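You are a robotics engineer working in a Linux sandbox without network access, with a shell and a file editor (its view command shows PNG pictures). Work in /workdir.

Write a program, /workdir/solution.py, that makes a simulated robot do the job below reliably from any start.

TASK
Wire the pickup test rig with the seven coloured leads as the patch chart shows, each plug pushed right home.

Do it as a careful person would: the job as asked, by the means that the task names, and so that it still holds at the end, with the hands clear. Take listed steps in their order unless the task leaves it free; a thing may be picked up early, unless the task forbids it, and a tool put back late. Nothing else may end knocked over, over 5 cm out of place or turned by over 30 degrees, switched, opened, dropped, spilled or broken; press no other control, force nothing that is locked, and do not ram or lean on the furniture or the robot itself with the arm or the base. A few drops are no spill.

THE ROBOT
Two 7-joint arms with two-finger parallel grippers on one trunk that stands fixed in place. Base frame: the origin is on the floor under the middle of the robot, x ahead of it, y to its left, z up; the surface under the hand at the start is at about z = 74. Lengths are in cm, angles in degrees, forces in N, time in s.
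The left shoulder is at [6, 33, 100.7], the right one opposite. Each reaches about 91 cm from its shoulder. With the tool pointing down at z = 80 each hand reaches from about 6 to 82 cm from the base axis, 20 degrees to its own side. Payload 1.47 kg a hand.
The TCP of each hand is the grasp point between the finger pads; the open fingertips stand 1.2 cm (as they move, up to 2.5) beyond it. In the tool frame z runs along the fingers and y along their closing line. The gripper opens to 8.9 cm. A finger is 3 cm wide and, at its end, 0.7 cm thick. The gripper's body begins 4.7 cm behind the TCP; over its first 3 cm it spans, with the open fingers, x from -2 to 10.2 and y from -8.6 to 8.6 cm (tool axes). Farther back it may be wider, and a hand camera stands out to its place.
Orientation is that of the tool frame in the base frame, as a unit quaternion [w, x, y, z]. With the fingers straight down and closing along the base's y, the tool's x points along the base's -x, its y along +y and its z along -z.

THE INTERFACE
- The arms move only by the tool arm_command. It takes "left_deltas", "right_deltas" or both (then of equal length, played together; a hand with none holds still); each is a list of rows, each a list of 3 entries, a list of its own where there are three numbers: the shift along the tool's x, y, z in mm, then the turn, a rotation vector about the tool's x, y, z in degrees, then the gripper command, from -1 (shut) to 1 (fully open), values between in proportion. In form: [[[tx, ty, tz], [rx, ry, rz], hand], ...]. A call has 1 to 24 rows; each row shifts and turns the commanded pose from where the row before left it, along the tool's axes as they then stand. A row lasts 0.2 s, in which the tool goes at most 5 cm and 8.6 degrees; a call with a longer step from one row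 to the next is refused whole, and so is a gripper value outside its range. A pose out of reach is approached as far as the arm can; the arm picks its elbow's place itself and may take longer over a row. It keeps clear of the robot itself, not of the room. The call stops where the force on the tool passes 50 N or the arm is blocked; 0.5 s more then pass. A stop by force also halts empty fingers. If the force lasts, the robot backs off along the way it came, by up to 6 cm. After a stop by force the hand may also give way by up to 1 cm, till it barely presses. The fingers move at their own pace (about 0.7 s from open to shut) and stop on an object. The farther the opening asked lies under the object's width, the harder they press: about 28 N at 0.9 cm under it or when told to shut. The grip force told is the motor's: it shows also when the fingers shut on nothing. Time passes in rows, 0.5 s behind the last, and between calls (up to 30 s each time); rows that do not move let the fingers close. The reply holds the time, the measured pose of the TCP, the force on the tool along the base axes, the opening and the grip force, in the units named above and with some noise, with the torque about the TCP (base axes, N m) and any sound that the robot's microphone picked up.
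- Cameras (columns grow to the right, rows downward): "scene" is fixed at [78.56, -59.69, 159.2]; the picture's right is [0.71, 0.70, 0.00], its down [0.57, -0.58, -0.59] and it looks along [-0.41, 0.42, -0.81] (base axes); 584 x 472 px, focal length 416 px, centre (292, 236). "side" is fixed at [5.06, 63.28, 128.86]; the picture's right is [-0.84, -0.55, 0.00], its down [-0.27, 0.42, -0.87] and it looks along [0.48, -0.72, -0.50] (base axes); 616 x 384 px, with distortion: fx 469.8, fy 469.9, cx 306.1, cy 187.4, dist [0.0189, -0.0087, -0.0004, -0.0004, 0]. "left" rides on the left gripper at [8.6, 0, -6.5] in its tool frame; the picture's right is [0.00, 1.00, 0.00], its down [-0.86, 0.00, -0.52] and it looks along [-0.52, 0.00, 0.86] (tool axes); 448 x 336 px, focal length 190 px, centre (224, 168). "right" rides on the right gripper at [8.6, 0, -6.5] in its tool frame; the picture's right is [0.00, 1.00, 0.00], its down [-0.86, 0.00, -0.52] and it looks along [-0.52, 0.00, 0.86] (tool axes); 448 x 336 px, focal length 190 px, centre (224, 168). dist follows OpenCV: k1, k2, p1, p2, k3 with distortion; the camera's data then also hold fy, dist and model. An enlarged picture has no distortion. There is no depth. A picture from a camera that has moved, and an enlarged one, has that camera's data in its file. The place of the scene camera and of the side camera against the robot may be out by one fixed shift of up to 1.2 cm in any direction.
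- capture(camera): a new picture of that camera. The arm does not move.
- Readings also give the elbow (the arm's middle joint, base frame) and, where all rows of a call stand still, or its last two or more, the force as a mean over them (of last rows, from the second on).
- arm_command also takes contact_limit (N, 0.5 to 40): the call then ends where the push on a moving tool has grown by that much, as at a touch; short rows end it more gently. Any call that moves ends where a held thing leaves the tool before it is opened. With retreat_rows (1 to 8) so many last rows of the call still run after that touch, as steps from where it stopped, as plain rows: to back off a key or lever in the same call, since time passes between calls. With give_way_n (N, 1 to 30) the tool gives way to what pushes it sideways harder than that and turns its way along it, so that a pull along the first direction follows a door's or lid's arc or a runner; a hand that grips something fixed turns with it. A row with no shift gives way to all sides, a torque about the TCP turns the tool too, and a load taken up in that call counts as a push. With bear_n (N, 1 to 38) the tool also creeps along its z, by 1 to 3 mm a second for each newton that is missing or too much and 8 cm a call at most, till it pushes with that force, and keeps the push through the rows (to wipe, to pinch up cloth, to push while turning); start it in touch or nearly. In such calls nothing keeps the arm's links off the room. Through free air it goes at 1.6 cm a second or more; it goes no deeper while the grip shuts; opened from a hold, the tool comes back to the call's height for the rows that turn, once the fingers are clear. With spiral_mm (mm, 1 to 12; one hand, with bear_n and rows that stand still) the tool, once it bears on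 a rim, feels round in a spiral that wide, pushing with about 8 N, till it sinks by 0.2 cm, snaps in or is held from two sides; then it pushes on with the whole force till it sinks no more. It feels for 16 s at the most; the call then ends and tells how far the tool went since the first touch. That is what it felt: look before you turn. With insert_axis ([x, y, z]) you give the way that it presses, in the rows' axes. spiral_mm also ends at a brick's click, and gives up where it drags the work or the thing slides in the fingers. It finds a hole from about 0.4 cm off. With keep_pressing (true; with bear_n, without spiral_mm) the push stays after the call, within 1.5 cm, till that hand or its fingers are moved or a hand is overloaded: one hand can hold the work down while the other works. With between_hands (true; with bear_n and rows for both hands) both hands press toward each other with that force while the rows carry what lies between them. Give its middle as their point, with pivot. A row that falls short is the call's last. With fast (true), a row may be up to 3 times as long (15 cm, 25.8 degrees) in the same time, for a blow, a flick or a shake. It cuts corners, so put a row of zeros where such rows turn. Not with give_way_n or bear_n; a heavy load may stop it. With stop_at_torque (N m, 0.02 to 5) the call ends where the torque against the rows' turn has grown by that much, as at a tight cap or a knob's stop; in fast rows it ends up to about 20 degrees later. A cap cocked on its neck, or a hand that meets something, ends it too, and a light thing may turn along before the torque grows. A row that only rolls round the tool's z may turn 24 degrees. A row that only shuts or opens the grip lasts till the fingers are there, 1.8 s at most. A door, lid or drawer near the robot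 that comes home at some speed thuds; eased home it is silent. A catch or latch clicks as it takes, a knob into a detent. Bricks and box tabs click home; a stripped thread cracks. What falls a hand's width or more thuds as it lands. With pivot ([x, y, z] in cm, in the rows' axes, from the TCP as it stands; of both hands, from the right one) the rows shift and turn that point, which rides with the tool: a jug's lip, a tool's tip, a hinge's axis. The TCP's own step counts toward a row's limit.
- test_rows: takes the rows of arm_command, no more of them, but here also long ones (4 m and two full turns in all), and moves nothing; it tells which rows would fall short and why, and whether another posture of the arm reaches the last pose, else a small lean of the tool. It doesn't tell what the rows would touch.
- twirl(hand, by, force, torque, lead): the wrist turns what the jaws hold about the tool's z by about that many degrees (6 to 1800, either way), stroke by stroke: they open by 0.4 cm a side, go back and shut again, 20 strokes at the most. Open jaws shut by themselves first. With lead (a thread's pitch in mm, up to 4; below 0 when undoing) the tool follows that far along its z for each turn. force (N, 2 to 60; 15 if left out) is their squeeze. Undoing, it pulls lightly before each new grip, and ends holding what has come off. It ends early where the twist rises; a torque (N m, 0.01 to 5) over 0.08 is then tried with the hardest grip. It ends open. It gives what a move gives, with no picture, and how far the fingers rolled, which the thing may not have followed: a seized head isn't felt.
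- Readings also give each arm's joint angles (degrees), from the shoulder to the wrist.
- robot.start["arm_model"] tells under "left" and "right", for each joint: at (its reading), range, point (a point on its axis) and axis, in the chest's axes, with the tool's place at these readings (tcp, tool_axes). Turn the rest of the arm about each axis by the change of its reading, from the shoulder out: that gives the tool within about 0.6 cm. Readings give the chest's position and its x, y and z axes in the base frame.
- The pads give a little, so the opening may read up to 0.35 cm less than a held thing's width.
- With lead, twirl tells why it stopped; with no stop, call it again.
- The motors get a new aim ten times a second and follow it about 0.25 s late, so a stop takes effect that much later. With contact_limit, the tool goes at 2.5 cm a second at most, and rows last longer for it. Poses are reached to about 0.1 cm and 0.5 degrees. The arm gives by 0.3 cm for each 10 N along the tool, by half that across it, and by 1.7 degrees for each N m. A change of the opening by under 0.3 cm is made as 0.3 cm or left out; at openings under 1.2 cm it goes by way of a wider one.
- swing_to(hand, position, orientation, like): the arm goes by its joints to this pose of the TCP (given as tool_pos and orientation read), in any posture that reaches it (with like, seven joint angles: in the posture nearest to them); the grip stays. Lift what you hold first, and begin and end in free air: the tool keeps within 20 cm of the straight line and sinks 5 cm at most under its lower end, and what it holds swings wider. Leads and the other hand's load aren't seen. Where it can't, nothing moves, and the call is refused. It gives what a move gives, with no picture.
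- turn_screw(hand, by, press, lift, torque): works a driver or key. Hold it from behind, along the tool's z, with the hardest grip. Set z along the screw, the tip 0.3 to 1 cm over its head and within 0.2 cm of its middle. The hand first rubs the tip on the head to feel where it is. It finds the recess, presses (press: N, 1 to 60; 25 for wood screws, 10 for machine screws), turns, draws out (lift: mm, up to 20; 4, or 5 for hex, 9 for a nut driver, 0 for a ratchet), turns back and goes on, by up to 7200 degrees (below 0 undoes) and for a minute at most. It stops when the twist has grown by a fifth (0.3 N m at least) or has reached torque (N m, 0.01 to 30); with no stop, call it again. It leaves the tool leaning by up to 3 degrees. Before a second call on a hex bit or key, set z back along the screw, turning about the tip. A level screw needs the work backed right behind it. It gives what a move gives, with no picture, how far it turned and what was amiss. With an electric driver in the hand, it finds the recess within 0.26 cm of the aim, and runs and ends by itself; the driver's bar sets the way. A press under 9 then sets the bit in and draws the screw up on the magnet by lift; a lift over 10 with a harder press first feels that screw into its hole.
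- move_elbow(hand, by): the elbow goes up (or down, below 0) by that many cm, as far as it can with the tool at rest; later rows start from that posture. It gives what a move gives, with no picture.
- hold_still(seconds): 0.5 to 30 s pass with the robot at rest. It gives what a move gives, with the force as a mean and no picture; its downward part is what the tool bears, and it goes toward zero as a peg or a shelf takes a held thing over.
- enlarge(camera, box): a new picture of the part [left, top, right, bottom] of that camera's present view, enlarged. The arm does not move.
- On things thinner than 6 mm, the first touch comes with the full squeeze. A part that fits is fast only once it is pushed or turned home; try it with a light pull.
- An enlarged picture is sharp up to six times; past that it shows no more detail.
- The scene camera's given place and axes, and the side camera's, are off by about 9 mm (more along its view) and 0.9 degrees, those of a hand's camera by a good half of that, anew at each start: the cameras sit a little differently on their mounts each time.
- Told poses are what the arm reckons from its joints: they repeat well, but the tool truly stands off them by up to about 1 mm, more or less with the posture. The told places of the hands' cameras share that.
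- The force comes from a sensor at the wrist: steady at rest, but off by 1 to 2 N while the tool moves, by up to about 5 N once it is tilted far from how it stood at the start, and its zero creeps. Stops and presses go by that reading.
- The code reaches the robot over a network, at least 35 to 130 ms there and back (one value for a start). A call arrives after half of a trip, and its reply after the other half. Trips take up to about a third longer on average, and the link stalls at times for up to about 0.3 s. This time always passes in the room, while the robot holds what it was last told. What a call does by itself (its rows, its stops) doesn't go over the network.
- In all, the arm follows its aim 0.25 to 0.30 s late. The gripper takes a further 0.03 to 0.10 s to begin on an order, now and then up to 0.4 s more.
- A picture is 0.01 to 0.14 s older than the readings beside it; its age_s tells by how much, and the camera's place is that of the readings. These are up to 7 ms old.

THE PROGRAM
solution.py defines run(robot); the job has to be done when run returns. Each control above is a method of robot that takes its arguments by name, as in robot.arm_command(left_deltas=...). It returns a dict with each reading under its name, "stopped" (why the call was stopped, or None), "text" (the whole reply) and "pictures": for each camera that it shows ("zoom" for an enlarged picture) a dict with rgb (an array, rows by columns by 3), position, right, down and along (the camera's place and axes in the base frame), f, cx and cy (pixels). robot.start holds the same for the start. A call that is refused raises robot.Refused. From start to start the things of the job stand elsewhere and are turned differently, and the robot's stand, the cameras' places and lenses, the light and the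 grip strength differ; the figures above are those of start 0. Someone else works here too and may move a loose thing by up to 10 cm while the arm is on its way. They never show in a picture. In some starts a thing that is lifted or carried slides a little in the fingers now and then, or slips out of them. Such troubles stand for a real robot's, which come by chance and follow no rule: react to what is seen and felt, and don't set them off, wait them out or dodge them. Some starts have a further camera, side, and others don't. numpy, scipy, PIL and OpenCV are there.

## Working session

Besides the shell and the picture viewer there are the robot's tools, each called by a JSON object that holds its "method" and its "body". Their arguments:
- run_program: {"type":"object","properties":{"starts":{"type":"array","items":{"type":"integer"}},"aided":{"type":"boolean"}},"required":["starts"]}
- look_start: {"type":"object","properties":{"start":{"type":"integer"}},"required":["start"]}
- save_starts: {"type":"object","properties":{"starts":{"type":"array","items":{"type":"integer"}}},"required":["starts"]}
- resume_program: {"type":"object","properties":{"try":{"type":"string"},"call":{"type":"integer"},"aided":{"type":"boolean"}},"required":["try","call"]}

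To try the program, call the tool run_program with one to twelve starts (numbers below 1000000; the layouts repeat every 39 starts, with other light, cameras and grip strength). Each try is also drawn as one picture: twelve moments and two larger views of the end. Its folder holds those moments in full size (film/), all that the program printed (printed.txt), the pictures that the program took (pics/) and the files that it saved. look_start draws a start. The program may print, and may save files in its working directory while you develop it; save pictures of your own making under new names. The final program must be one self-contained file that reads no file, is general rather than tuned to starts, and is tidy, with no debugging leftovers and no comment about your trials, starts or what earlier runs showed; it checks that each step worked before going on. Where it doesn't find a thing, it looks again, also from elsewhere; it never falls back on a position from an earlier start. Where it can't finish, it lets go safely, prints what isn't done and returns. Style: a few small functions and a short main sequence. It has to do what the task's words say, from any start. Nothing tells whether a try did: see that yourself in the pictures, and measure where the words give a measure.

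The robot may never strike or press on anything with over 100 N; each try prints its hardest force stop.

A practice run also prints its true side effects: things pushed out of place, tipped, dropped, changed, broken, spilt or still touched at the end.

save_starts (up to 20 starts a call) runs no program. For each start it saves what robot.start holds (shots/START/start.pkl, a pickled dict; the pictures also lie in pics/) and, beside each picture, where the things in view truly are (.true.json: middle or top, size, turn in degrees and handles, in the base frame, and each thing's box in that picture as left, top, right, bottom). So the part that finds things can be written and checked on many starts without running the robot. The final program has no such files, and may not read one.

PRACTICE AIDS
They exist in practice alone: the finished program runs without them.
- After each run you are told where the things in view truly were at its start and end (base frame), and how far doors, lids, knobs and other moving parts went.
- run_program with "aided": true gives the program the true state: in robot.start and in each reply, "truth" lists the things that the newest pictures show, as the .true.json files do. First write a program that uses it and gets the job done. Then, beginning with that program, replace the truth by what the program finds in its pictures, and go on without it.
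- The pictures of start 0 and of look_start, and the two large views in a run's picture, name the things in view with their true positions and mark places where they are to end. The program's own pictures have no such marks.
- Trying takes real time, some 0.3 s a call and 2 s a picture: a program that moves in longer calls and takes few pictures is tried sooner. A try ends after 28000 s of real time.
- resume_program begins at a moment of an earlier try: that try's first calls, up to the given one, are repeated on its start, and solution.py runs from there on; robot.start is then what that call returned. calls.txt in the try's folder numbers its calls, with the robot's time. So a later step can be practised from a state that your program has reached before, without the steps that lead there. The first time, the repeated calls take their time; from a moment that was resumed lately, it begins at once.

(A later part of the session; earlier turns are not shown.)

```bash
cd /workdir && wc -l src/*.py && cat src/d_look.py
```

```text
  274 src/a_core.py
  107 src/b_rig.py
   47 src/c_chart.py
  140 src/c_plugs.py
  104 src/d_hold.py
   77 src/d_look.py
  166 src/e_take.py
   99 src/e_work.py
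  225 src/f_plug.py
   55 src/y_debug.py
   30 src/z_collect.py
   75 src/z_main.py
   17 src/z_r1.py
   17 src/z_r2.py
   22 src/z_t1.py
   18 src/z_t2.py
   42 src/z_t3.py
   24 src/z_t4.py
   36 src/z_t5.py
   27 src/z_t6.py
 1602 total


# ---------------------------------------------------------------- watching a held plug

FINE = 0.025
STRIP = np.moveaxis(np.mgrid[-3.2:5.5:FINE, -1:1.001:FINE], 0, -1)         # along and across the firm hold
ARC = np.radians(np.linspace(-1, 1, 13))
# The barrel's front edge, its rear edge and the pin's tip: their outlines, and their places along and toward the camera.
EDGES = (np.c_[0.17 * (np.cos(60 * ARC) - 1), 0.7 * np.sin(60 * ARC)], np.c_[0 * ARC, 0.7 * np.sin(60 * ARC)],
         np.c_[0.33 * (np.cos(np.clip(130 * ARC, -1.6, 1.6)) - 1) - 0.8 * ramp(np.abs(130 * ARC), 1.6, 2.3),
               0.3 * np.sin(np.clip(130 * ARC, -1.6, 1.6))])
MARKS = np.array([[1.275, RADIUS], [-1.275, RADIUS], [4.38, 0.1]])
ASIDE = np.array([0.0, 1.0, 0.0])


def holds_barrel(hand):
    return hand.loaded and abs(hand.read("finger_gap") - 2 * RADIUS) < 0.25


def edge_scores(hand):
    """From a new picture, how well each of the plug's outlines fits at each point of the strip."""
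    position, axes = hand.pose
    view = hand.look(position + axes @ (FIRM.centre + FIRM.axis), 2.2)
    strip = view.sample(log_image(view.rgb), position + (FIRM.centre + STRIP @ [FIRM.axis, ASIDE]) @ axes.T)
    slopes = np.stack(np.gradient(cv2.GaussianBlur(strip, (0, 0), 1), axis=(0, 1)), -1)
    scores = np.zeros((3, *strip.shape[:2]))
    for score, outline, contrast in zip(scores, EDGES, (0.05, 0.07, 0.03)):
        for point, (u, v) in zip(outline, unit(np.gradient(outline, axis=0))):
            across, along = np.linalg.norm(slopes @ [v, -u], axis=2), np.linalg.norm(slopes @ [u, v], axis=2)
            score += ndimage.shift(np.tanh(np.maximum(across - 1.5 * along, 0) / contrast), -point / FINE, order=1)
    return scores / len(ARC)


def find_marks(scores):
    """Where the three outlines lie on the strip, and how sure each is."""
    front, rear, tip = (ndimage.gaussian_filter(scores, (0, 1, 1)) * (np.abs(STRIP[..., 1]) < 0.28)).max(2)
    along = STRIP[:, 0, 0]
    ahead = along - along[:, None]
    front = (front - 0.3 * np.abs(ahead - 2.72)) * (np.abs(ahead - 2.65) < 0.4)
    tip = (tip - 0.1 * np.abs(ahead - 5.67)) * (np.abs(ahead - 5.5) < 0.8)
    r = np.argmax((2 * rear + front.max(1) + tip.max(1)) * (along < -0.3))
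    f, t = front[r].argmax(), tip[r].argmax()
    lead = tip[r, t] - tip[r, np.abs(along - along[t]) > 0.15].max()
    LOG('   marks', along[[f, r, t]], np.array([front[r, f], rear[r], tip[r, t], lead]))
    sure = ramp(front[r, f], 0.55, 0.7), ramp(rear[r], 0.4, 0.55), ramp(tip[r, t], 0.6, 0.7) * ramp(lead, 0.1, 0.2)
    return along[[f, r, t]], np.array(sure)


def moved_hold(slide, sink, tilt):
    """The firm hold after the plug has slid along its axis, sunk away from the camera and tilted that way."""
    away = np.cross(FIRM.axis, ASIDE)
    return Plug(FIRM.centre + slide * FIRM.axis + sink * away, unit(FIRM.axis + tilt * away))


def check_hold(hand, leeway, in_socket=False):
    """Look how the plug now lies between the pads; further off than leeway, it no longer counts as held deep."""
    if not holds_barrel(hand):
        return
    scores = [edge_scores(hand)]
    if not in_socket:                               # the background shifts, the plug does not
        hand.follow([shifted(hand.pose, 1.5 * UP)])
        scores.append(edge_scores(hand))
    along, sure = find_marks(np.mean(scores, 0))
    lens = LENS + LENS_AXES @ hand.mount[:3]
    rays = unit(FIRM.centre + np.outer(along, FIRM.axis) - lens)

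    def misfit(x):
        plug = moved_hold(*x)
        marks = plug.centre + MARKS @ [plug.axis, np.cross(ASIDE, plug.axis)]
        return np.r_[400 * sure * [1, 1, not in_socket] * np.cross(unit(marks - lens), rays)[:, 1], x / [2, 0.3, 0.07]]

    slide, sink, tilt = least_squares(misfit, np.zeros(3)).x
    LOG('   hold', hand.name, np.array([slide, sink, tilt, sink + TIP * tilt]))
    if sure.any():
        real = ramp(abs(sink) + TIP * abs(tilt), 0.15, 0.45)        # less than that is the picture's own scatter
        hand.held = moved_hold(slide, real * sink, real * tilt)
    hand.deep = sure.any() and max(slide, -slide / 2, abs(sink), 3 * abs(tilt)) < leeway
```

```bash
cd /workdir && cat src/a_core.py src/d_hold.py
```

```text
"""Wire the pickup test rig as its patch chart shows.

Lengths are in cm and angles in degrees, in the robot's base frame unless said otherwise.
"""
from collections import namedtuple
from contextlib import suppress
from itertools import combinations, islice, product

import cv2
import numpy as np
from scipy import ndimage
from scipy.optimize import least_squares, linear_sum_assignment
from scipy.spatial.transform import Rotation

UP = np.array([0.0, 0.0, 1.0])
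LENS = np.array([8.6, 0.0, -6.5])                   # a hand camera in its tool frame
LENS_AXES = np.array([[0, 1, 0], [-0.8556, 0, -0.5176], [-0.5176, 0, 0.8556]]).T
FULL_OPENING = 8.87
SHOULDER, PARKED = (6, 33, 100.7), (38, 51, 111)    # for the left arm; the right one's are opposite
WRIST = 24.7                                        # how far it lies behind the TCP
WORK_HEIGHT = 74.0
CRUISE = 94                                         # the fingertips clear the cords from here up


class Setback(Exception):
    """A step did not work; the caller looks again and tries anew."""


# ---------------------------------------------------------------- geometry

def unit(v):
    v = np.asarray(v, float)
    return v / np.linalg.norm(v, axis=-1, keepdims=True)


def heading(angle):
    return np.array([np.cos(np.radians(angle)), np.sin(np.radians(angle)), 0.0])


def bearing(v):
    return np.degrees(np.arctan2(v[1], v[0]))


def turn(axis, angle):
    return Rotation.from_rotvec(np.asarray(axis, float) * np.radians(angle)).as_matrix()


def frame(z, x):
    """The axes with this z whose x lies nearest to the given x."""
    z = unit(z)
    x = unit(x - z * np.dot(x, z))
    return np.stack([x, np.cross(z, x), z], 1)


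def wrapped(angle):
    return (angle + 180) % 360 - 180


def tilt_between(a, b):
    """The axis and angle of the shortest turn from one direction to another."""
    normal = np.cross(a, b)
    return normal / (np.linalg.norm(normal) + 1e-12), np.degrees(np.arctan2(np.linalg.norm(normal), a @ b))


def facing(axes):
    """The bearing of a tool's x, were its fingers set straight down."""
    return bearing(turn(*tilt_between(axes[:, 2], -UP)) @ axes[:, 0])


def roll_between(r0, r1):
    """The turn about the tool's z that is left once that axis has tilted the short way."""
    return bearing(((turn(*tilt_between(r0[:, 2], r1[:, 2])) @ r0).T @ r1)[:, 0])


def waypoints(start, goal, extra_roll=0, count=None):
    """Poses from start to goal: the tool's z tilts the short way while it rolls about it."""
    (p0, r0), (p1, r1) = start, goal
    (normal, tilt), roll = tilt_between(r0[:, 2], r1[:, 2]), roll_between(r0, r1) + extra_roll
    n = count or int(np.hypot(tilt, roll) / 65) + 1
    return [(p0 + (p1 - p0) * s, turn(normal, tilt * s) @ r0 @ turn(UP, roll * s)) for s in np.arange(1, n + 1) / n]


def shifted(pose, shift):
    return pose[0] + shift, pose[1]


def standoff(pose, distance):
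    return shifted(pose, -distance * pose[1][:, 2])


# ---------------------------------------------------------------- pictures

class View:
    """A picture with its camera, corrected for how that camera sits on its mount."""

    def __init__(self, picture, mount, tint=None):
        self.picture, self.rgb, self.f, self.tint = picture, picture["rgb"], picture["f"], tint
        axes = np.stack([picture["right"], picture["down"], picture["along"]], 1)
        self.position = picture["position"] + axes @ mount[:3]
        self.axes = axes @ turn(mount[3:], 1)
        self.centre = np.array([picture["cx"], picture["cy"]]) - 0.5

    def project(self, points):
        d = (points - self.position) @ self.axes
        return d[..., :2] / np.maximum(d[..., 2:], 1e-3) * self.f + self.centre

    def rays(self, pixels):
        d = (pixels - self.centre) / self.f
        return unit(np.concatenate([d, np.ones_like(d[..., :1])], -1) @ self.axes.T)

    def sample(self, image, points):
        """The image's values at a two-dimensional array of points; 0 outside the picture."""
        return cv2.remap(image, self.project(points).astype(np.float32), None, cv2.INTER_LINEAR)


def grid(centre, half, cell):
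    """A level lattice of points about centre."""
    xs, ys = (np.arange(-n, n + 1) * cell for n in np.round(np.broadcast_to(half, 2) / cell))
    return centre + np.stack(np.broadcast_arrays(xs[:, None], ys[None, :], 0.0), -1)


def peaks(score, spacing, least):
    top = (score == ndimage.maximum_filter(score, spacing)) & (score > least)
    return sorted(map(tuple, np.argwhere(top)), key=lambda at: -score[at])


# ---------------------------------------------------------------- hands

class Hand:
    def __init__(self, robot, name):
        self.robot, self.name, self.reading = robot, name, robot.start
        self.side, self.other = 1 if name == "left" else -1, None
        self.shoulder = np.multiply(SHOULDER, [1, self.side, 1])
        self.mount, self.tint = np.zeros(6), None
        self.command, self.sounds = 1.0, ""
        self.held, self.deep = None, False          # the plug in the tool frame; whether it was taken deep
        self.misses = [np.array([-0.1, 0, 0])] * 2    # where sockets were felt, from where they were seen

    def read(self, what):
        return np.array(self.reading[f"{self.name}_{what}"], float)

    @property
    def pose(self):
        return self.read("tool_pos"), Rotation.from_quat(np.roll(self.read("orientation"), -1)).as_matrix()

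    def rows(self, goals, roll=0, step=None):
        """Rows through the goals, cut to this step if given; roll is added on the way to the second goal."""
        poses, rows = [self.pose], []
        for i, goal in enumerate(goals):
            poses += waypoints(poses[-1], goal, roll * (i == 1))
        for (p0, r0), (p1, r1) in zip(poses, poses[1:]):
            spin = Rotation.from_matrix(r0.T @ r1).as_rotvec(degrees=True)
            n = int(max(np.linalg.norm(p1 - p0) / step, np.linalg.norm(spin) / min(8, 3 * step))) + 1 if step else 1
            rows += [[((p1 - p0) @ r0 @ turn(spin, k / n) * 10 / n).tolist(), (spin / n).tolist(), self.command]
                     for k in range(n)]
        return rows

    def play(self, rows, others_rows=(), **options):
        """Run the rows; return why the arm stopped early, if it did."""
        for i in range(0, len(rows), 24):
            deltas = {hand.name + "_deltas": r[i:i + 24] for hand, r in ((self, rows), (self.other, others_rows)) if r}
            self.reading = self.other.reading = self.robot.arm_command(**deltas, **options)
            self.sounds += str(self.reading.get("heard") or "")
            if self.reading["stopped"]:
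                return self.reading["stopped"]
        return None

    def rest(self, rows):
        return [[[0, 0, 0], [0, 0, 0], self.command]] * rows

    def reaches(self, goals, roll=0):
        try:
            reply = self.robot.test_rows(**{self.name + "_deltas": self.rows(goals, roll)})
        except self.robot.Refused:
            return False
        return "fall short" not in reply["text"]

    def follow(self, goals, roll=0, step=4.0):
        """Go through the poses in free air; an arm that falls short raises its elbow and goes on."""
        stopped = self.play(self.rows(goals, roll, step) + self.rest(2))
        for again in range(3):
            short = np.linalg.norm(self.pose[0] - goals[-1][0])
            if stopped or short > 1.3: LOG('   off', (self.pose[0] - goals[-1][0]), stopped, self.read('joint angles'), self.read('elbow'))
            if stopped or short > 8 or short < 0.15 and np.trace(self.pose[1].T @ goals[-1][1]) > 2.9997:
                break
            if again and short > 0.5:
                self.raise_elbow()
            stopped = self.play(self.rows(goals[-1:], step=1) + self.rest(2))
        if stopped or np.linalg.norm(self.pose[0] - goals[-1][0]) > 0.5:
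            raise Setback(f"the {self.name} hand did not get there: {stopped or 'out of reach'}")

    def feel(self, goal, force, step=0.2):
        """Creep to a pose; return whether something stopped the hand."""
        return bool(self.play(self.rows([goal], step=step), contact_limit=force))

    def route(self, goal, then=()):
        """(poses, roll) over everything to goal, with the wrist least wound; or None."""
        position, axes = self.pose
        lifted = [shifted(pose, UP * max(0, CRUISE - pose[0][2])) for pose in (self.pose, goal)]
        swing = bearing(goal[0] - self.shoulder) - bearing(position - self.shoulder)
        wound = self.side * self.read("joint angles")[6] - roll_between(axes, goal[1]) - swing
        for roll in sorted((0, 360, -360), key=lambda roll: abs(wound - roll)):
            if abs(wound - roll) < 205 and self.reaches([*lifted, goal, *then], roll):
                return [*lifted, goal], roll
        return None

    def hovering(self, place, azimuth):
        """The tool at a place with its x toward azimuth: fingers down, or outward where the place is far."""
        out = (place - self.shoulder) * [1, 1, 0]
        lean = np.clip(2.5 * (np.linalg.norm(out) - 58), 0, 35)
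        return place, turn(unit(np.cross(out, UP)), lean) @ frame(-UP, heading(azimuth))

    def rise(self, height):
        self.play(self.rows([shifted(self.pose, UP * max(0, height - self.pose[0][2]))], step=3))

    def raise_elbow(self):
        with suppress(self.robot.Refused):
            self.reading = self.robot.move_elbow(hand=self.name, by=15)

    def park(self):
        """Rise, and go to the side in an easy posture."""
        self.rise(PARKED[2] - 3)
        place = np.multiply(PARKED, [1, self.side, 1])
        for _ in range(3):
            with suppress(self.robot.Refused):
                self.reading = self.robot.swing_to(hand=self.name, position=place.tolist(), orientation=[0, 1, 0, 0],
                                                   like=[-30, -20, 0, 114, 0, 87, -30])
                return
            LOG('   swing refused', self.read('joint angles'))
            self.play(self.rows([self.hovering(place, facing(self.pose[1]))], step=3))
            self.raise_elbow()

    def open_to(self, gap):
        self.command, self.deep = 2 * gap / FULL_OPENING - 1, False
        self.play(self.rest(1))

    @property
    def loaded(self):
        return self.command == -1 and self.read("finger_gap") > 0.15

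    @property
    def plug(self):
        position, axes = self.pose
        return Plug(position + axes @ self.held.centre, axes @ self.held.axis)

    def look(self, point, zoom):
        """An enlarged view about a point."""
        p, r = self.pose
        d = (point - p - r @ LENS) @ r @ LENS_AXES
        middle = np.array([224.0, 168.0])
        half = middle / zoom
        at = np.clip(middle + 190 * d[:2] / d[2], half, 2 * middle - half)
        reply = self.robot.enlarge(camera=self.name, box=np.r_[at - half, at + half].tolist())
        return View(reply["pictures"]["zoom"], self.mount, self.tint)

    def look_from(self, point, distance, slant, zoom, azimuths=(0, 45, -45, 90, -90)):
        """A view down at a point, or None if the camera cannot get there."""
        for azimuth in azimuths:
            pose = camera_pose(point, distance, azimuth, slant)
            route = np.linalg.norm(standoff(pose, WRIST)[0] - self.shoulder) > 27 and self.route(pose)
            if route:
                with suppress(Setback):
                    self.follow(*route)
                    return self.look(point, zoom)
                break
        return None


def camera_pose(target, distance, azimuth=0, slant=(0, 0)):
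    """The tool pose whose camera looks down at target; the picture's top is toward azimuth."""
    along = unit([slant[0], slant[1], -1])
    down = frame(along, -heading(azimuth))[:, 0]
    axes = np.stack([np.cross(down, along), down, along], 1) @ LENS_AXES.T
    return target - along * distance - axes @ LENS, Rotation.from_matrix(axes).as_matrix()


# ---------------------------------------------------------------- holds

GAP, SKIN = 2.7, 0.4                                # the opening before a grasp; the fingertips' rounding
FIRM = Plug(np.array([1.05, 0, 1.95]), np.array([0.6428, 0, 0.766]))      # the hold that can push a plug home
LANE = -9.5                                         # the free strip before the selector, in the rig's frame
Grasp = namedtuple("Grasp", "cost plug held pose")


def gripper_outline():
    """Points SKIN inside the gripper and its camera, in the tool frame."""
    zs, thick, wide = np.array([(-22, 4.2, 4.6), (-14, 4, 4.8), (-9, 3.2, 5), (-4.7, 2.3, 6.1), (-2, 0, GAP / 2 + 1.7),
                                (1.2, 0, GAP / 2 + 1.1), (2.1, 0, GAP / 2 + 0.3)]).T
    points = [(x, y, z) for x, z in [(8, -6.4), (10, -7.5), (11.6, -9.5), (9, -12), (-6.6, -9.4), (-6.6, -14)]
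              for y in (-1.6, 0, 1.6)]
    for z, i, j in product(np.r_[-22:-8:2, -7.7:1.5:1, 2.1], (-1, 0, 1), (-1, 1)):
        points.append((i * 1.15, j * np.interp(z, zs, wide), z))
        if z < -4:
            points.append((i * np.interp(z, zs, thick), j * 3, z))
    return np.array(points)


OUTLINE = gripper_outline()


def hold(angle, depth):
    """Where a plug lies in the tool frame when the fingertips meet its barrel at this angle and depth."""
    axis = np.array([np.sin(np.radians(angle)), 0, np.cos(np.radians(angle))])
    return Plug(2.1 * UP + 0.15 * axis - (1.15 * abs(axis[2]) - depth) * frame(axis, -UP)[:, 0], axis)


def holding(held, plug, back):
    """The tool pose that puts the held plug at this place, with the gripper on the side back."""
    axes = frame(plug.axis, back) @ frame(held.axis, -UP).T
    return plug.centre - axes @ held.centre, axes


def room(rig, pose):
    """How far the gripper at a pose stays off the table and off the rig."""
    points = pose[0] + OUTLINE @ pose[1].T
    return points[:, 2].min() - rig.table - SKIN, rig.clearance(points).min() - SKIN


class Clutter:
    """What else stands or lies on the table about a place."""
    CELL, HALF = 0.25, 24

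    def __init__(self, rig, views, centre):
        self.centre = np.r_[centre[:2], rig.table + 0.4]
        points = grid(self.centre, self.HALF, self.CELL)
        maps = [(view, np.dstack([1 - plug_maps(view, "red")[..., 2], np.ones(view.rgb.shape[:2], np.float32)])) for view in views]
        layers = []
        for height in (0, 2.5, 5, 7.5):
            bench, seen = np.moveaxis([view.sample(image, points + height * UP) for view, image in maps], -1, 0)
            layers.append((1 - bench.max(0)) * (seen.sum(0) > 1.5))
        self.covered, disc = layers[0], cv2.getStructuringElement(cv2.MORPH_ELLIPSE, (9, 9))
        open_table = (rig.clearance(points) > 5) & (rig.local(points)[..., 0] > LANE - 3)
        bulky = np.any([ndimage.binary_opening((layer > 0.5) & open_table, disc) for layer in layers], 0)
        bulky[0, 0] = True
        self.distance = (ndimage.distance_transform_edt(~bulky) - ndimage.distance_transform_edt(bulky)) * self.CELL

    def value(self, plan, points):
        cells = ((points - self.centre)[:, :2] + self.HALF) / self.CELL
        return ndimage.map_coordinates(plan, cells.T, order=1, mode="nearest")

    def cost(self, pose):
        """Grows as the gripper nears bulky things or its fingertips come down on something."""
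        points = pose[0] + OUTLINE @ pose[1].T
        height = points[:, 2] - self.centre[2]
        nearest = np.min(self.value(self.distance, points) + 0.4 * np.maximum(height - 13, 0))
        low = height < 1
        return 2 * max(2.5 - nearest, 0) + (3 * self.value(self.covered, points[low]).mean() if low.any() else 0)


def grasps(rig, clutter, plugs, tried):
    """The clear ways to take one of the plugs, the best first; poses that were tried come later."""
    found = []
    for plug, angle, roll in product(plugs, (90, 70, 110, 50, 130), range(-180, 180, 20)):
        back = turn(plug.axis, roll) @ frame(plug.axis, UP + [1e-3, 0, 0])[:, 0]
        for depth in (0.8, 0.5, 0.2):
            held = hold(angle, depth)
            pose = holding(held, plug, back)
            table, boxes = np.minimum(room(rig, pose), room(rig, shifted(pose, -3 * pose[1][:, 2])))
            if table > 0 and boxes > 0.2:
                cost = (clutter.cost(pose) + (abs(roll) / 60) ** 2 * (1.2 + plug.axis[2]) + 2 * (1 + pose[1][2, 2])
                        + max(1 - boxes, 0) - depth)
                cost += 1.5 * sum(np.linalg.norm(pose[0] - earlier[0]) < 1.5 and pose[1][:, 2] @ earlier[1][:, 2] > 0.92 for earlier in tried)
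                found.append(Grasp(cost, plug, held, pose))
                break
    return sorted(found, key=lambda grasp: grasp.cost)


def upright(rig, socket, height):
    """A plug standing over a socket, its tip so high above the rim."""
    return Plug(rig.socket(socket) + UP * (height + TIP), -UP)


def leans(rig, socket, held):
    """The sides to which the gripper can lean over a socket, the best first."""
    wanted = (120, 135, 105, 150) if SOCKETS[socket][0] == 0 else (-90, -75, -105, -60, -120)
    home = upright(rig, socket, BARREL - TIP)
    sides = [rig.axes @ heading(angle) for angle in wanted]
    return [side for side in sides if room(rig, holding(held, home, side))[1] > -0.1]
```

```bash
cd /workdir && cat src/e_work.py src/e_take.py
```

```text
# ---------------------------------------------------------------- the bench

HANG = 33                                           # a level plug so high over the table has the other's tip on it
LOOKOUTS = [(-5, 14), (12, 16), (-5, -42), (10, -48), (-9, -5), (-9, -25), (8, -5), (8, -25), (3, 30), (3, -62)]


class Bench:
    """The two hands, the rig, and where each lead was last seen."""

    def __init__(self, robot):
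        self.hands = self.left, self.right = Hand(robot, "left"), Hand(robot, "right")
        self.left.other, self.right.other = self.right, self.left
        self.rig, self.busy, self.places, self.tried = None, None, {}, []
        self.left.park()
        self.right.park()

    def use(self, hand):
        """Give the bench to this hand, or to none; the hand that had it is parked."""
        if self.busy not in (hand, None):
            self.busy.park()
        self.busy = hand
        return hand

    def hands_for(self, place):
        return (self.left, self.right) if self.rig.local(place)[1] > 3 else (self.right, self.left)


def find_rig(bench):
    hand = bench.use(bench.right)
    for x, y, distance in [(47, -5, 46), (45, -18, 40), (45, 10, 40), (55, -5, 40), (35, -5, 40)]:
        view = hand.look_from(np.array([x, y, WORK_HEIGHT + RIG_HEIGHT]), distance, (0.1, 0), 1.3)
        rig = view and spot_rig(view, WORK_HEIGHT + RIG_HEIGHT)
        if rig:
            return rig
    raise Setback("the rig is not in sight")


def calibrate(bench, hand, rig):
    """Learn from the sockets how the hand's camera sits and tints; return the rig as this hand sees it."""
    side, middle, hand.mount = bench.use(hand).side, rig.at([3, -17, 0]), np.zeros(6)
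    stations = [(32, 0, 0.15, 0), (28, -50, 0, -0.15), (36, 0, 0.4, 0), (28, 35, 0.1, -0.3), (30, -25, 0.05, -0.5),
                (33, 25, 0.45, 0.3), (33, -30, 0.5, -0.4), (34, 15, -0.2, 0), (31, 0, 0.2, 0.45), (34, 0, 0.7, 0)]
    views = (hand.look_from(middle, distance, (x, y * side), 1.6, (azimuth * side, 0)) for distance, azimuth, x, y in stations)
    views = list(islice((view for view in views if view and len(socket_pixels(view, rig, 1.6)) >= 7), 5))
    hand.mount, rig = fit_mount(views, rig)
    strip = grid(rig.at([LANE, -15, -RIG_HEIGHT]), (3, 12), 0.5)
    colours = np.vstack([View(view.picture, hand.mount).sample(view.rgb, strip).reshape(-1, 3) for view in views])
    hand.tint = np.median(split_light(np.log(colours[colours.min(1) > 30] + 8.0))[0], 0)
    return rig


def settled(rig, plug):
    """The plug, laid flat on the table if it nearly is."""
    if plug.centre[2] < rig.table + RADIUS + 0.35 and abs(plug.axis[2]) < 0.22:
        return Plug(np.r_[plug.centre[:2], rig.table + RADIUS], unit(plug.axis * [1, 1, 0]))
    return plug


def views_of(bench, place, distance, zoom):
    """Views of a place from three sides, none from behind the rig."""
    ahead = max(0.1, (bench.rig.local(place)[0] - 12) / distance)
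    slants = [(ahead, -0.45), (ahead, 0.45), (ahead + 0.4, 0), (3 * ahead - 0.6, 0)]
    for hand in bench.hands_for(place):
        bench.use(hand).open_to(FULL_OPENING)
        views = list(islice(filter(None, (hand.look_from(place, distance, slant, zoom) for slant in slants)), 3))
        if len(views) >= 2:
            return views
    return []


def loose_plugs(bench, views, colour, place, half):
    rig = bench.rig
    plugs = find_plugs(views, colour, place, half, rig.table + np.arange(RADIUS, 10, 0.5)) if views else []
    return [settled(rig, plug) for plug in plugs if -17 < rig.local(plug.centre)[0] < 32 and not any(
        np.linalg.norm(plug.centre - upright(rig, socket, HOME).centre) < 1.5 for socket in rig.seated)][:2]


def locate(bench, colour):
    """The loose plugs of a lead and the clutter about them: where it was last seen, or else anywhere."""
    rig = bench.rig
    lookouts = [rig.at([x, y, -RIG_HEIGHT]) for x, y in LOOKOUTS]
    while True:
        if colour in bench.places:
            place = bench.places.pop(colour)
            views = views_of(bench, place, 33, 2.0)
            plugs = loose_plugs(bench, views, colour, place, 13)
            if plugs:
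                bench.places[colour] = np.mean([plug.centre for plug in plugs], 0)
                return plugs, Clutter(rig, views, bench.places[colour])
        if not lookouts:
            raise Setback(f"the {colour} lead is not in sight")
        place = lookouts.pop(0)
        views = views_of(bench, place, 38, 1.7)
        for other in [colour] + [c for c in SHADES if c not in bench.places and c not in rig.seated.values() and c != colour]:
            plugs = loose_plugs(bench, views, other, place, 16)
            if plugs:
                bench.places[other] = np.mean([plug.centre for plug in plugs], 0)


# ---------------------------------------------------------------- taking a lead into both hands

def refit(hand, colour, plug, zoom, slides, swings):
    """The plug as a close look shows it, or None if it isn't there."""
    view = hand.look(plug.centre + plug.axis, zoom)
    sights = [(view, plug_maps(view, colour, plug.axis[2] < -0.7))]
    found = fit_plug(sights, plug, np.array(slides), np.reshape(swings, (-1, 3)))
    LOG('   refit', round(plug_cost(sights, found), 2), (found.centre - plug.centre) @ frame(plug.axis, hand.pose[1][:, 0]), (found.axis - plug.axis) @ frame(plug.axis, hand.pose[1][:, 0]))
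    return found if plug_cost(sights, found) < 0.5 else None


def ready(hand):
    return hand.deep and holds_barrel(hand)


def grip(hand, colour, held, deep):
    hand.open_to(0)
    hand.held, hand.deep = held, deep
    if not holds_barrel(hand):
        hand.open_to(GAP)
        raise Setback(f"the {hand.name} hand missed the {colour} plug")


def let_go(hand):
    """Open, back away along the fingers and rise; where a cord catches on the gripper, go round it."""
    _, aside, ahead = hand.pose[1].T
    detours = [(UP, GAP), (UP + aside, 2.2), (UP - aside, 5), (UP + ahead, 2.2), (aside, 8), (-aside, GAP)] * 2
    hand.open_to(GAP)
    for way, distance in ((-ahead, 10), (UP, 7)):
        start = hand.pose[0]
        while hand.feel(shifted(hand.pose, way * max(distance - (hand.pose[0] - start) @ way, 1)), 5, step=0.3) and detours:
            LOG('   caught', hand.name, hand.read('force'), (hand.pose[0] - start) @ hand.pose[1], hand.reading['stopped'][:30])
            detour, gap = detours.pop(0)
            hand.play(hand.rows([shifted(hand.pose, -way * np.clip((hand.pose[0] - start) @ way, 0, 1.5))], step=0.5))
            hand.open_to(gap)
            hand.feel(shifted(hand.pose, 2.5 * unit(detour)), 5, step=0.3)


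def in_lane(rig, hand, aside, height):
    """A place over the lane straight before the robot, so far toward the hand's side."""
    return rig.at([LANE, rig.local(rig.origin * [1, 0, 1])[1] + aside * hand.side, height - RIG_HEIGHT])


def presenting(hand, place):
    """The tool pose that holds a plug upright at a place, the gripper leaning to its own side."""
    return holding(FIRM, Plug(place, -UP), heading(90 * hand.side))


def take(hand, colour, grasp, route):
    """Come down gently over a lying plug, look at it once more, and grasp it."""
    (*way, near), roll = route
    hand.open_to(GAP + 1)
    hand.follow(way, roll)
    hand.raise_elbow()
    if hand.feel(near, 8, step=0.5):
        raise Setback(f"something stands in the way to the {colour} plug")
    hand.follow([near])
    axis, sight = grasp.plug.axis, unit(grasp.plug.centre - hand.pose[0] - hand.pose[1] @ LENS)
    plane = frame(UP if axis[2] == 0 else sight, axis)[:, :2].T
    plug = refit(hand, colour, grasp.plug, 3, plane, plane[1:])
    if not plug:
        raise Setback(f"the {colour} plug has moved")
    hand.open_to(GAP)
    pose = holding(grasp.held, plug, -grasp.pose[1][:, 2])
    if hand.feel(standoff(pose, 1.5), 8, step=0.5):
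        raise Setback(f"something stands in the way to the {colour} plug")
    hand.follow([standoff(pose, 1.5)])
    if hand.feel(pose, 4):
        hand.follow([shifted(hand.pose, 0.12 * UP)])
    grip(hand, colour, grasp.held, False)


def pick_up(bench, colour):
    """Lift a lead by one plug and carry it round the rig to the lane."""
    rig = bench.rig
    plugs, clutter = locate(bench, colour)
    bench.use(None)
    for grasp, hand in product(grasps(rig, clutter, plugs, bench.tried)[:12], bench.hands_for(plugs[0].centre)):
        y = rig.local(grasp.plug.centre)[1]
        corner = rig.at([LANE, max(y, 12) if y > 3 else min(y, -45) if y < -37 else y, HANG + 4 - RIG_HEIGHT])
        places = np.r_[grasp.pose[0][:2], corner[2]], corner
        way = [shifted(grasp.pose, 8 * UP)] + [hand.hovering(place, facing(grasp.pose[1])) for place in places]
        route = hand.route(standoff(grasp.pose, 6), [grasp.pose] + way)
        if route:
            LOG(' pick', hand.name, round(grasp.cost, 1), rig.local(grasp.plug.centre), grasp.plug.axis, grasp.held.axis, grasp.pose[1][:, 2])
            bench.tried.append(grasp.pose)
            take(bench.use(hand), colour, grasp, route)
            hand.follow(way, step=2.5)
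            return hand
    raise Setback(f"no hand can take the {colour} lead")


def bring(hand, goal):
    """Carry what the hand holds to a pose, over everything."""
    route = hand.route(goal)
    if not route:
        raise Setback(f"the {hand.name} hand cannot bring the lead to the lane")
    hand.follow(*route, step=2.5)


def dangle(rig, holder, slack):
    """Let the lead hang still from this hand alone: its free plug is set on the table and slowly lifted off."""
    other, length = holder.other, HANG - np.interp(holder.held.axis[2], (-1, 0, 1), (-2.5, 0, 4.5))
    high, low = (holder.hovering(in_lane(rig, holder, 3, length + lift), 90 * holder.side) for lift in (2, -slack))
    if other.loaded:
        other.follow([presenting(other, in_lane(rig, other, 8, 16))], step=2.5)
    else:
        holder.rise(high[0][2])
        bring(holder, holder.hovering(holder.pose[0], 90 * holder.side))
        holder.raise_elbow()                        # the roll has swung it toward the trunk
    bring(holder, high)
    holder.follow([low], step=1)
    if other.loaded:
        other.follow([presenting(other, in_lane(rig, other, 3, 8))], step=2.5)
    other.open_to(FULL_OPENING)
    holder.play(holder.rest(4))
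    holder.follow([high], step=0.25)


def hanging_plugs(hand, colour, place):
    """The plugs that hang near a place, seen from three sides; failing that, once they have had time to settle, from two."""
    sides = [angle * hand.side for angle in (90, 130, 50)]
    for counts in ((3,), (3,), (3, 2)):
        views = list(filter(None, (hand.look_from(place, 26, -1.1 * heading(side), 2.8, (side,)) for side in sides)))
        for some in (some for count in counts for some in combinations(views, count)):
            plugs = find_plugs(some, colour, place, 7, place[2] + np.arange(-4, 7, 0.5), True)
            if plugs:
                return [plug for plug in plugs if plug.axis[2] < -0.55]
        hand.robot.hold_still(seconds=10)
    return []


def catch(rig, hand, colour):
    """Take the hanging plug deep between the fingers; one that hangs aslant is first lifted to make room."""
    place, holder = in_lane(rig, hand, 2.5, TIP + 2), hand.other
    for plug, lift, lean in product(hanging_plugs(hand, colour, place), (0, 4, 8), (90, 110, 130, 150)):
        plug, back = Plug(plug.centre + lift * UP, plug.axis), frame(plug.axis, heading(lean * hand.side))[:, 0]
        pose, lifted = holding(FIRM, plug, back), shifted(holder.pose, lift * UP)
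        way = [shifted(pose, 5 * back), pose]
        if min(room(rig, way[0]) + room(rig, pose)) > 1.2 and hand.reaches(way) and (not lift or holder.reaches([lifted])):
            LOG(' hangs', hand.name, plug.centre - place, plug.axis, lean, lift)
            if lift:
                holder.follow([lifted], step=0.3)
            hand.open_to(GAP + 1.5)
            hand.follow(way[:1])
            hand.follow(way[1:], step=1)
            grip(hand, colour, FIRM, True)
            TRUTH(hand, 'shut', hand.held)
            check_hold(hand, 0.45)
            return
    raise Setback(f"the {colour} plug does not hang free")


def take_both_ends(bench, colour, slack):
    """Get one plug of the lead deep into each hand."""
    for _ in range(5):
        if all(map(ready, bench.hands)):
            return
        holder = max(bench.hands, key=lambda hand: (ready(hand), hand.loaded))
        if not holder.loaded:
            holder = pick_up(bench, colour)
        dangle(bench.rig, holder, slack)
        catch(bench.rig, holder.other, colour)
    raise Setback(f"the {colour} plugs do not stay in the hands")
```

```bash
cd /workdir && cat src/f_plug.py src/y_debug.py src/z_main.py
```

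```text
# ---------------------------------------------------------------- plugging

HOME, ALOFT = BARREL - TIP, 13                      # heights of a plug's tip over the rim


def carry(bench, left, right):
    """Move both plugs at once to these places, so that the lead stays slack between them."""
    moves = [(hand, presenting(hand, place)) for hand, place in zip(bench.hands, (left, right))]
    count = max(len(hand.rows([goal], step=2.5)) for hand, goal in moves)
    stopped = bench.left.play(*(hand.rows(waypoints(hand.pose, goal, count=count)) + hand.rest(2) for hand, goal in moves))
    if stopped or max(np.linalg.norm(hand.pose[0] - goal[0]) for hand, goal in moves) > 2:
        raise Setback(f"the hands did not get there: {stopped or 'out of reach'}")


def gather(bench):
    """Bring the two held plugs side by side, high over the lane."""
    carry(bench, *(in_lane(bench.rig, hand, 6, RIG_HEIGHT + TIP + ALOFT) for hand in bench.hands))


def tip_of(hand):
    return hand.plug.centre + TIP * hand.plug.axis


def sight_rim(rig, hand, socket, side):
    """The socket's mouth as this arm reckons it, from two heights on the way down."""
    expected, sights = rig.socket(socket), []
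    for height in (10, 3):
        hand.follow([holding(hand.held, upright(rig, socket, height), side)], step=2)
        view = hand.look(expected, 4)
        ring = find_ring(view, expected, 0.6)
        if ring is not None:
            sights.append((ring, (view.position - ring) / (view.position - ring)[2]))
    if not sights:
        LOG('   ring unseen')
        return expected
    (ring, ray), (apart, spread) = sights[-1], np.subtract(sights[0], sights[-1])
    LOG('   ring', len(sights), (ring - expected) @ frame(UP, side), (-(apart @ spread) / (spread @ spread + 0.04)).round(2), apart @ frame(UP, side))
    return ring - ray * (apart @ spread) / (spread @ spread + 0.04)


def likeliest_spot(expected, dabs):
    """Where the socket most likely is: a dab on its mouth goes deeper than one beside it, and one in its middle enters."""
    spots = grid(expected, (0.9, 0.5), 0.03).reshape(-1, 3)
    doubt = np.sum(((spots - expected)[:, :2] / [0.25, 0.14]) ** 2, 1)
    if dabs:
        apart = np.linalg.norm((spots[:, None] - dabs)[..., :2], axis=2)
        levels = np.array(dabs)[:, 2] + 0.3 * ramp(apart, 0.35, 0.05)
        misfit = (levels - np.median(levels, 1, keepdims=True)) / 0.1
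        doubt += np.sum(2 * np.log1p(misfit ** 2) + 5 * ramp(apart, 0.2, 0.08), 1)
    return spots[doubt.argmin()]


def feel_for_socket(hand, rim, side):
    """Dab the plug's tip about the rim until it sinks in; return whether it did."""
    axes, dabs = frame(UP, side), []
    for _ in range(12):
        spot = rim + axes @ likeliest_spot(np.median(hand.misses[-3:], 0), dabs)
        touching = holding(hand.held, Plug(spot + TIP * UP, -UP), side)
        hand.follow([shifted(hand.pose, UP * max(0, touching[0][2] + 0.3 - hand.pose[0][2])), shifted(touching, 0.45 * UP)], step=1)
        hand.feel(shifted(touching, -1.3 * UP), 6, step=0.15)
        dabs.append((tip_of(hand) - rim) @ axes)
        if dabs[-1][2] < -0.5:
            hand.misses.append(dabs[-1] * [1, 1, 0])
            LOG('   probes', len(dabs), str(np.round(dabs, 2).tolist()).replace(', ', ','))
            return True
    LOG('   probes none', str(np.round(dabs, 2).tolist()).replace(', ', ','))
    return False


def push(hand, forces, entered=np.inf):
    """Push a plug down its socket, giving way sideways so that it does not bind; return whether it snapped home.

    The push only grows harder once the tip is below the height entered.
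    """
    way, hand.sounds = dict(insert_axis=(-UP @ hand.pose[1]).tolist(), give_way_n=1.5), ""
    for force in forces:
        z = hand.pose[0][2]
        hand.play(hand.rest(10), bear_n=force, **way)
        LOG('   push', force, round(hand.pose[0][2] - z, 2), hand.read('force'), hand.read('finger_gap'), hand.sounds)
        if "snap" in hand.sounds or tip_of(hand)[2] > entered:
            break
    hand.play(hand.rest(8), bear_n=2, **way)
    return "snap" in hand.sounds


def press_shoulder(hand, top):
    """Pinch a plug that stands in its socket by the strain relief and push on its barrel; return whether it snapped."""
    for lift in (0.7, 1.2, 1.7):
        hand.open_to(GAP - 0.5)
        pinch = top + lift * UP - hand.pose[1] @ [1.0, 0, 2.1], hand.pose[1]
        hand.follow([shifted(hand.pose, UP * (pinch[0] - hand.pose[0])[2]), pinch], step=1)
        hand.open_to(0)
        if hand.read("finger_gap") < 1.0:
            return push(hand, (16, 22, 28))
    return False


def pull_out(rig, hand, colour, socket, side):
    """Take a plug that stands in its socket deep between the fingers, and draw it out."""
    pose = holding(FIRM, upright(rig, socket, HOME + 0.1), side)
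    hand.open_to(GAP)
    hand.follow([standoff(pose, 3)], step=2)
    hand.feel(pose, 6, step=0.4)
    grip(hand, colour, FIRM, True)
    rig.seated.pop(socket, None)
    for _ in range(4):
        hand.play(hand.rows([shifted(hand.pose, 0.5 * UP)], step=0.2) + hand.rest(2))
        LOG('   pull', hand.read('force'), hand.read('finger_gap'), hand.reading.get('heard'))
    hand.follow([shifted(hand.pose, 3 * UP)], step=0.5)
    TRUTH(hand, 'pulled', hand.held)


def sweep(rig, hand, socket, side):
    """Stir the plug's pin round the socket, to move the cords off it."""
    low = holding(hand.held, upright(rig, socket, 0.35), side)
    hand.follow([shifted(low, min(2.5, angle / 100) * heading(angle)) for angle in range(0, 600, 40)] + [low], step=1)


def lean_for(rig, hand, socket):
    """The side to which the gripper leans over a socket."""
    for side in leans(rig, socket, FIRM):
        if hand.reaches([holding(FIRM, upright(rig, socket, height), side) for height in (10, HOME - 0.3)]):
            return side
    raise Setback(f"the {hand.name} hand cannot reach socket {socket}")


def drive_home(hand, rim):
    """Push an entered plug till it snaps, by its shoulder if it slides in the fingers; return whether it did."""
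    if push(hand, (15, 19, 23, 27), rim[2] - 1.2):
        return True
    check_hold(hand, 0.8, in_socket=True)
    depth, slide = tip_of(hand)[2] - rim[2], (hand.held.centre - FIRM.centre) @ FIRM.axis
    LOG('   stuck', depth, slide)
    on_cord = depth < HOME + 0.65 and slide > -0.5  # past the spring, and the fingertips are still off the rig
    return depth < -1.5 and not on_cord and press_shoulder(hand, hand.plug.centre + BARREL * UP)


def plug_in(bench, hand, colour, socket):
    """Bring the held plug over its socket, put it in, push it home and let go."""
    rig = bench.rig
    side = lean_for(rig, hand, socket)
    for attempt in range(4):
        hand.follow([holding(hand.held, upright(rig, socket, 9), side)], step=2)
        check_hold(hand, 0.8)
        if not ready(hand):
            break
        rim = sight_rim(rig, hand, socket, side)
        if attempt:
            sweep(rig, hand, socket, side)
        if feel_for_socket(hand, rim, side) and drive_home(hand, rim):
            LOG('   tip', hand.name, socket, round(bearing(side)), (tip_of(hand) - rim) @ frame(UP, side), hand.read('joint angles').round())
            rig.seated[socket] = colour
            let_go(hand)
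            hand.park()
            return
        LOG('   retry', hand.look(rim + UP, 2.5) and '')
        SNAP(bench)
        if not holds_barrel(hand):
            pull_out(rig, hand, colour, socket, side)
        hand.follow([shifted(hand.pose, UP * (rim[2] + 1 - tip_of(hand)[2]))], step=0.4)
    hand.deep = False
    raise Setback(f"the {colour} plug does not go into socket {socket}")


def unplug(bench, hand, colour, socket):
    """Take a lead's seated end out again, to get at its other end."""
    rig, other = bench.rig, hand.other
    if other.loaded:
        other.rise(rig.origin[2] + TIP + 6)
        other.follow([presenting(other, rig.at([-6, SOCKETS[socket][1] + 9 * other.side, TIP + 6]))], step=2)
    side = lean_for(rig, hand, socket)
    route = hand.route(holding(FIRM, upright(rig, socket, 6), side))
    if not route:
        raise Setback(f"the {hand.name} hand cannot reach socket {socket}")
    hand.follow(*route)
    pull_out(rig, hand, colour, socket, side)
    regroup(bench, colour)


def connect(bench, colour, near, far, slack):
    """Plug one lead in: the right hand's end into the far socket, then the left hand's into the near one."""
    rig = bench.rig
    bench.use(None)
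    if near in rig.seated:
        unplug(bench, bench.left, colour, near)
    elif far in rig.seated and not ready(bench.left):
        unplug(bench, bench.right, colour, far)
    if far not in rig.seated:
        take_both_ends(bench, colour, slack)
        gather(bench)
        carry(bench, rig.at([-6, SOCKETS[far][1] + 7, TIP + ALOFT]), upright(rig, far, ALOFT).centre)
        plug_in(bench, bench.right, colour, far)
    plug_in(bench, bench.left, colour, near)
    bench.busy = None


def lay_down(bench):
    """Put what the hands hold on the lane before them, and let go of it."""
    rig = bench.rig
    for hand in sorted(bench.hands, key=lambda hand: -hand.pose[0][2]):
        if hand.loaded:
            _, y, z = rig.local(hand.pose[0])
            hand.play(hand.rows([(rig.at([LANE, y, height]), hand.pose[1]) for height in (max(z, 12), 4)], step=2))
    for hand in bench.hands:
        hand.open_to(GAP)


def regroup(bench, colour, afresh=False):
    """After a setback: hands that still have the lead keep it, unless all is begun afresh; the others get out of the way."""
    for hand in bench.hands:
        if hand.command == -1:
            bench.places[colour] = bench.rig.at([LANE / 2, bench.rig.local(hand.pose[0])[1], -RIG_HEIGHT])
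    bench.busy = None
    if afresh:
        lay_down(bench)
    for hand in bench.hands:
        if not hand.loaded:
            let_go(hand)
            hand.park()
    if all(hand.loaded for hand in bench.hands):
        for hand in bench.hands:
            hand.rise(bench.rig.origin[2] + TIP + ALOFT)
        gather(bench)

np.set_printoptions(precision=2, suppress=True, linewidth=200)
import os
LOGF = []
def LOG(*a):
    with open('log.txt', 'a') as f:
        print(*a, file=f)
def TRUTH(hand, tag, held, world=False):
    if 'truth' not in hand.reading: return
    t = hand.robot.capture(camera=hand.name).get('truth')
    t = t if isinstance(t, list) else t['things']
    P, A = hand.pose
    c, want = held if world else (P + A @ held.centre, A @ held.axis)
    for x in t:
        if 'plug' in x['name'] and np.linalg.norm(np.array(x['centre']) - c) < 3:
            LOG('   TRUTH', tag, x['centre'], x.get('yaw'), x.get('tilt'), 'off', (np.array(x['centre']) - c - want) @ frame(want, -A[:, 2]),
                'want tilt', round(np.degrees(np.arccos(-want[2])), 1), 'bearing', round(bearing(want)), 'gap', hand.read('finger_gap'))
import pickle
def SAVE(bench, **more):
    hands = {h.name: {k: v for k, v in vars(h).items() if k not in ('robot', 'other', 'reading')} for h in (bench.left, bench.right)}
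    for h in hands.values(): h['held'] = h['held'] and tuple(h['held'])
    t = bench.right.robot.hold_still(seconds=0.5)['t']
    LOG('SAVED', t)
    pickle.dump(dict(hands=hands, rig=vars(bench.rig), places=bench.places, cam=CAM, more=more), open(f'state_{t:.1f}.pkl', 'wb'))
def LOAD(robot, path):
    d = pickle.load(open(path, 'rb')); CAM.update(d['cam'])
    bench = Bench.__new__(Bench); bench.hands = bench.left, bench.right = Hand(robot, 'left'), Hand(robot, 'right')
    bench.left.other, bench.right.other = bench.right, bench.left
    for h in (bench.left, bench.right):
        vars(h).update(d['hands'][h.name]); h.held = h.held and Plug(*h.held)
    bench.rig = Rig(0, 0, 0, 0); vars(bench.rig).update(d['rig']); bench.places, bench.busy, bench.tried = d['places'], None, []
    return bench, d['more']
CAM = {}
def SNAP(bench, cam='scene', w=120):
    robot = bench.right.robot
    c = CAM.setdefault(cam, robot.start.get('pictures', {}).get(cam))
    d = bench.rig.at([-3, -15, 10]) - c['position']
    u = np.array([c['cx'] + c['f'] * (d @ c['right']) / (d @ c['along']), c['cy'] + c['f'] * (d @ c['down']) / (d @ c['along'])])
    H, W = c['rgb'].shape[:2]; h = w * H / W
    u = np.clip(u, [w, h], [W - w, H - h])
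    robot.enlarge(camera=cam, box=[u[0] - w, u[1] - h, u[0] + w, u[1] + h])

import time
class Watch:
    """Dev watchdog: ends the try after so much real time or so many calls."""
    def __init__(self, robot, seconds=2700, calls=2400):
        self._r, self._end, self._left = robot, time.time() + seconds, calls
    def __getattr__(self, name):
        a = getattr(self._r, name)
        if name not in ('start', 'Refused'):
            self._left -= 1
            if self._left < 0 or time.time() > self._end:
                LOG('WATCHDOG', self._left)
                raise RuntimeError('watchdog')
        return a


# ---------------------------------------------------------------- the job

def survey(bench):
    """Find the rig, calibrate both hands' cameras on it, and return the chart's wiring; or None."""
    for _ in range(3):
        try:
            rig = find_rig(bench)
            calibrate(bench, bench.left, rig)
            bench.rig = calibrate(bench, bench.right, rig)
            return read_chart(bench.right, bench.rig)
        except Setback as setback:
            print(f"Looking again: {setback}.")
            LOG('SETBACK', setback)
    return None


def unwired(rig, wiring):
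    return [lead for lead in wiring if not all(socket in rig.seated for socket in lead[1:])]


def wire(bench, lead):
    """Plug a lead in, trying again after each setback; the hands end empty."""
    LOG('==', *lead, time.strftime('%H:%M:%S'))
    SAVE(bench)
    for attempt in range(7):
        try:
            if attempt:
                regroup(bench, lead[0], afresh=attempt % 3 == 0)
            if attempt < 6 and unwired(bench.rig, [lead]):
                connect(bench, *lead, slack=2.5 + 2 * (attempt % 3))
            SNAP(bench)
            return
        except Setback as setback:
            print(f"Setback: {setback}.")
            LOG('SETBACK', setback, [h.read('joint angles').round() for h in bench.hands], [h.read('finger_gap') for h in bench.hands])
            SNAP(bench)


def is_empty(rig, views, socket):
    """Whether a view shows the socket's open mouth, or none shows a barrel standing on it."""
    mouth, barrel = grid(rig.socket(socket), 0.96, 0.04), grid(upright(rig, socket, HOME).centre, 0.3, 0.1)
    return (any(ring_scores(view, mouth, 0.04)[0][20:-20, 20:-20].max() > 0.55 for view in views)
            or all(view.sample(plug_maps(view, rig.seated[socket], True)[..., 0], barrel).mean() < 0.15 for view in views))


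def inspect(bench):
    """Look at the plugged sockets again, and strike off those whose plug has come out."""
    rig = bench.rig
    for middle in (-7.5, -27.5):
        views = views_of(bench, rig.at([3, middle, 1]), 33, 2.0)
        for socket in [socket for socket in rig.seated if abs(SOCKETS[socket][1] - middle) < 10]:
            if views and is_empty(rig, views, socket):
                LOG('   EMPTY', socket)
                bench.places[rig.seated.pop(socket)] = rig.socket(socket)


def run(robot):
    robot = Watch(robot)
    bench = Bench(robot)
    wiring = survey(bench)
    if not wiring:
        print("Not done: no lead is plugged in, as the rig or its chart could not be made out.")
    else:
        LOG(bench.rig.origin, bench.right.tint, bench.left.tint)
        for _ in range(2):
            if unwired(bench.rig, wiring):
                for lead in unwired(bench.rig, wiring):
                    wire(bench, lead)
                inspect(bench)
        for colour, near, far in unwired(bench.rig, wiring):
            print(f"Not done: the {colour} lead does not join {near} and {far}.")
        LOG('END', len(bench.rig.seated), bench.right.reading['t'])
    bench.use(None)
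```

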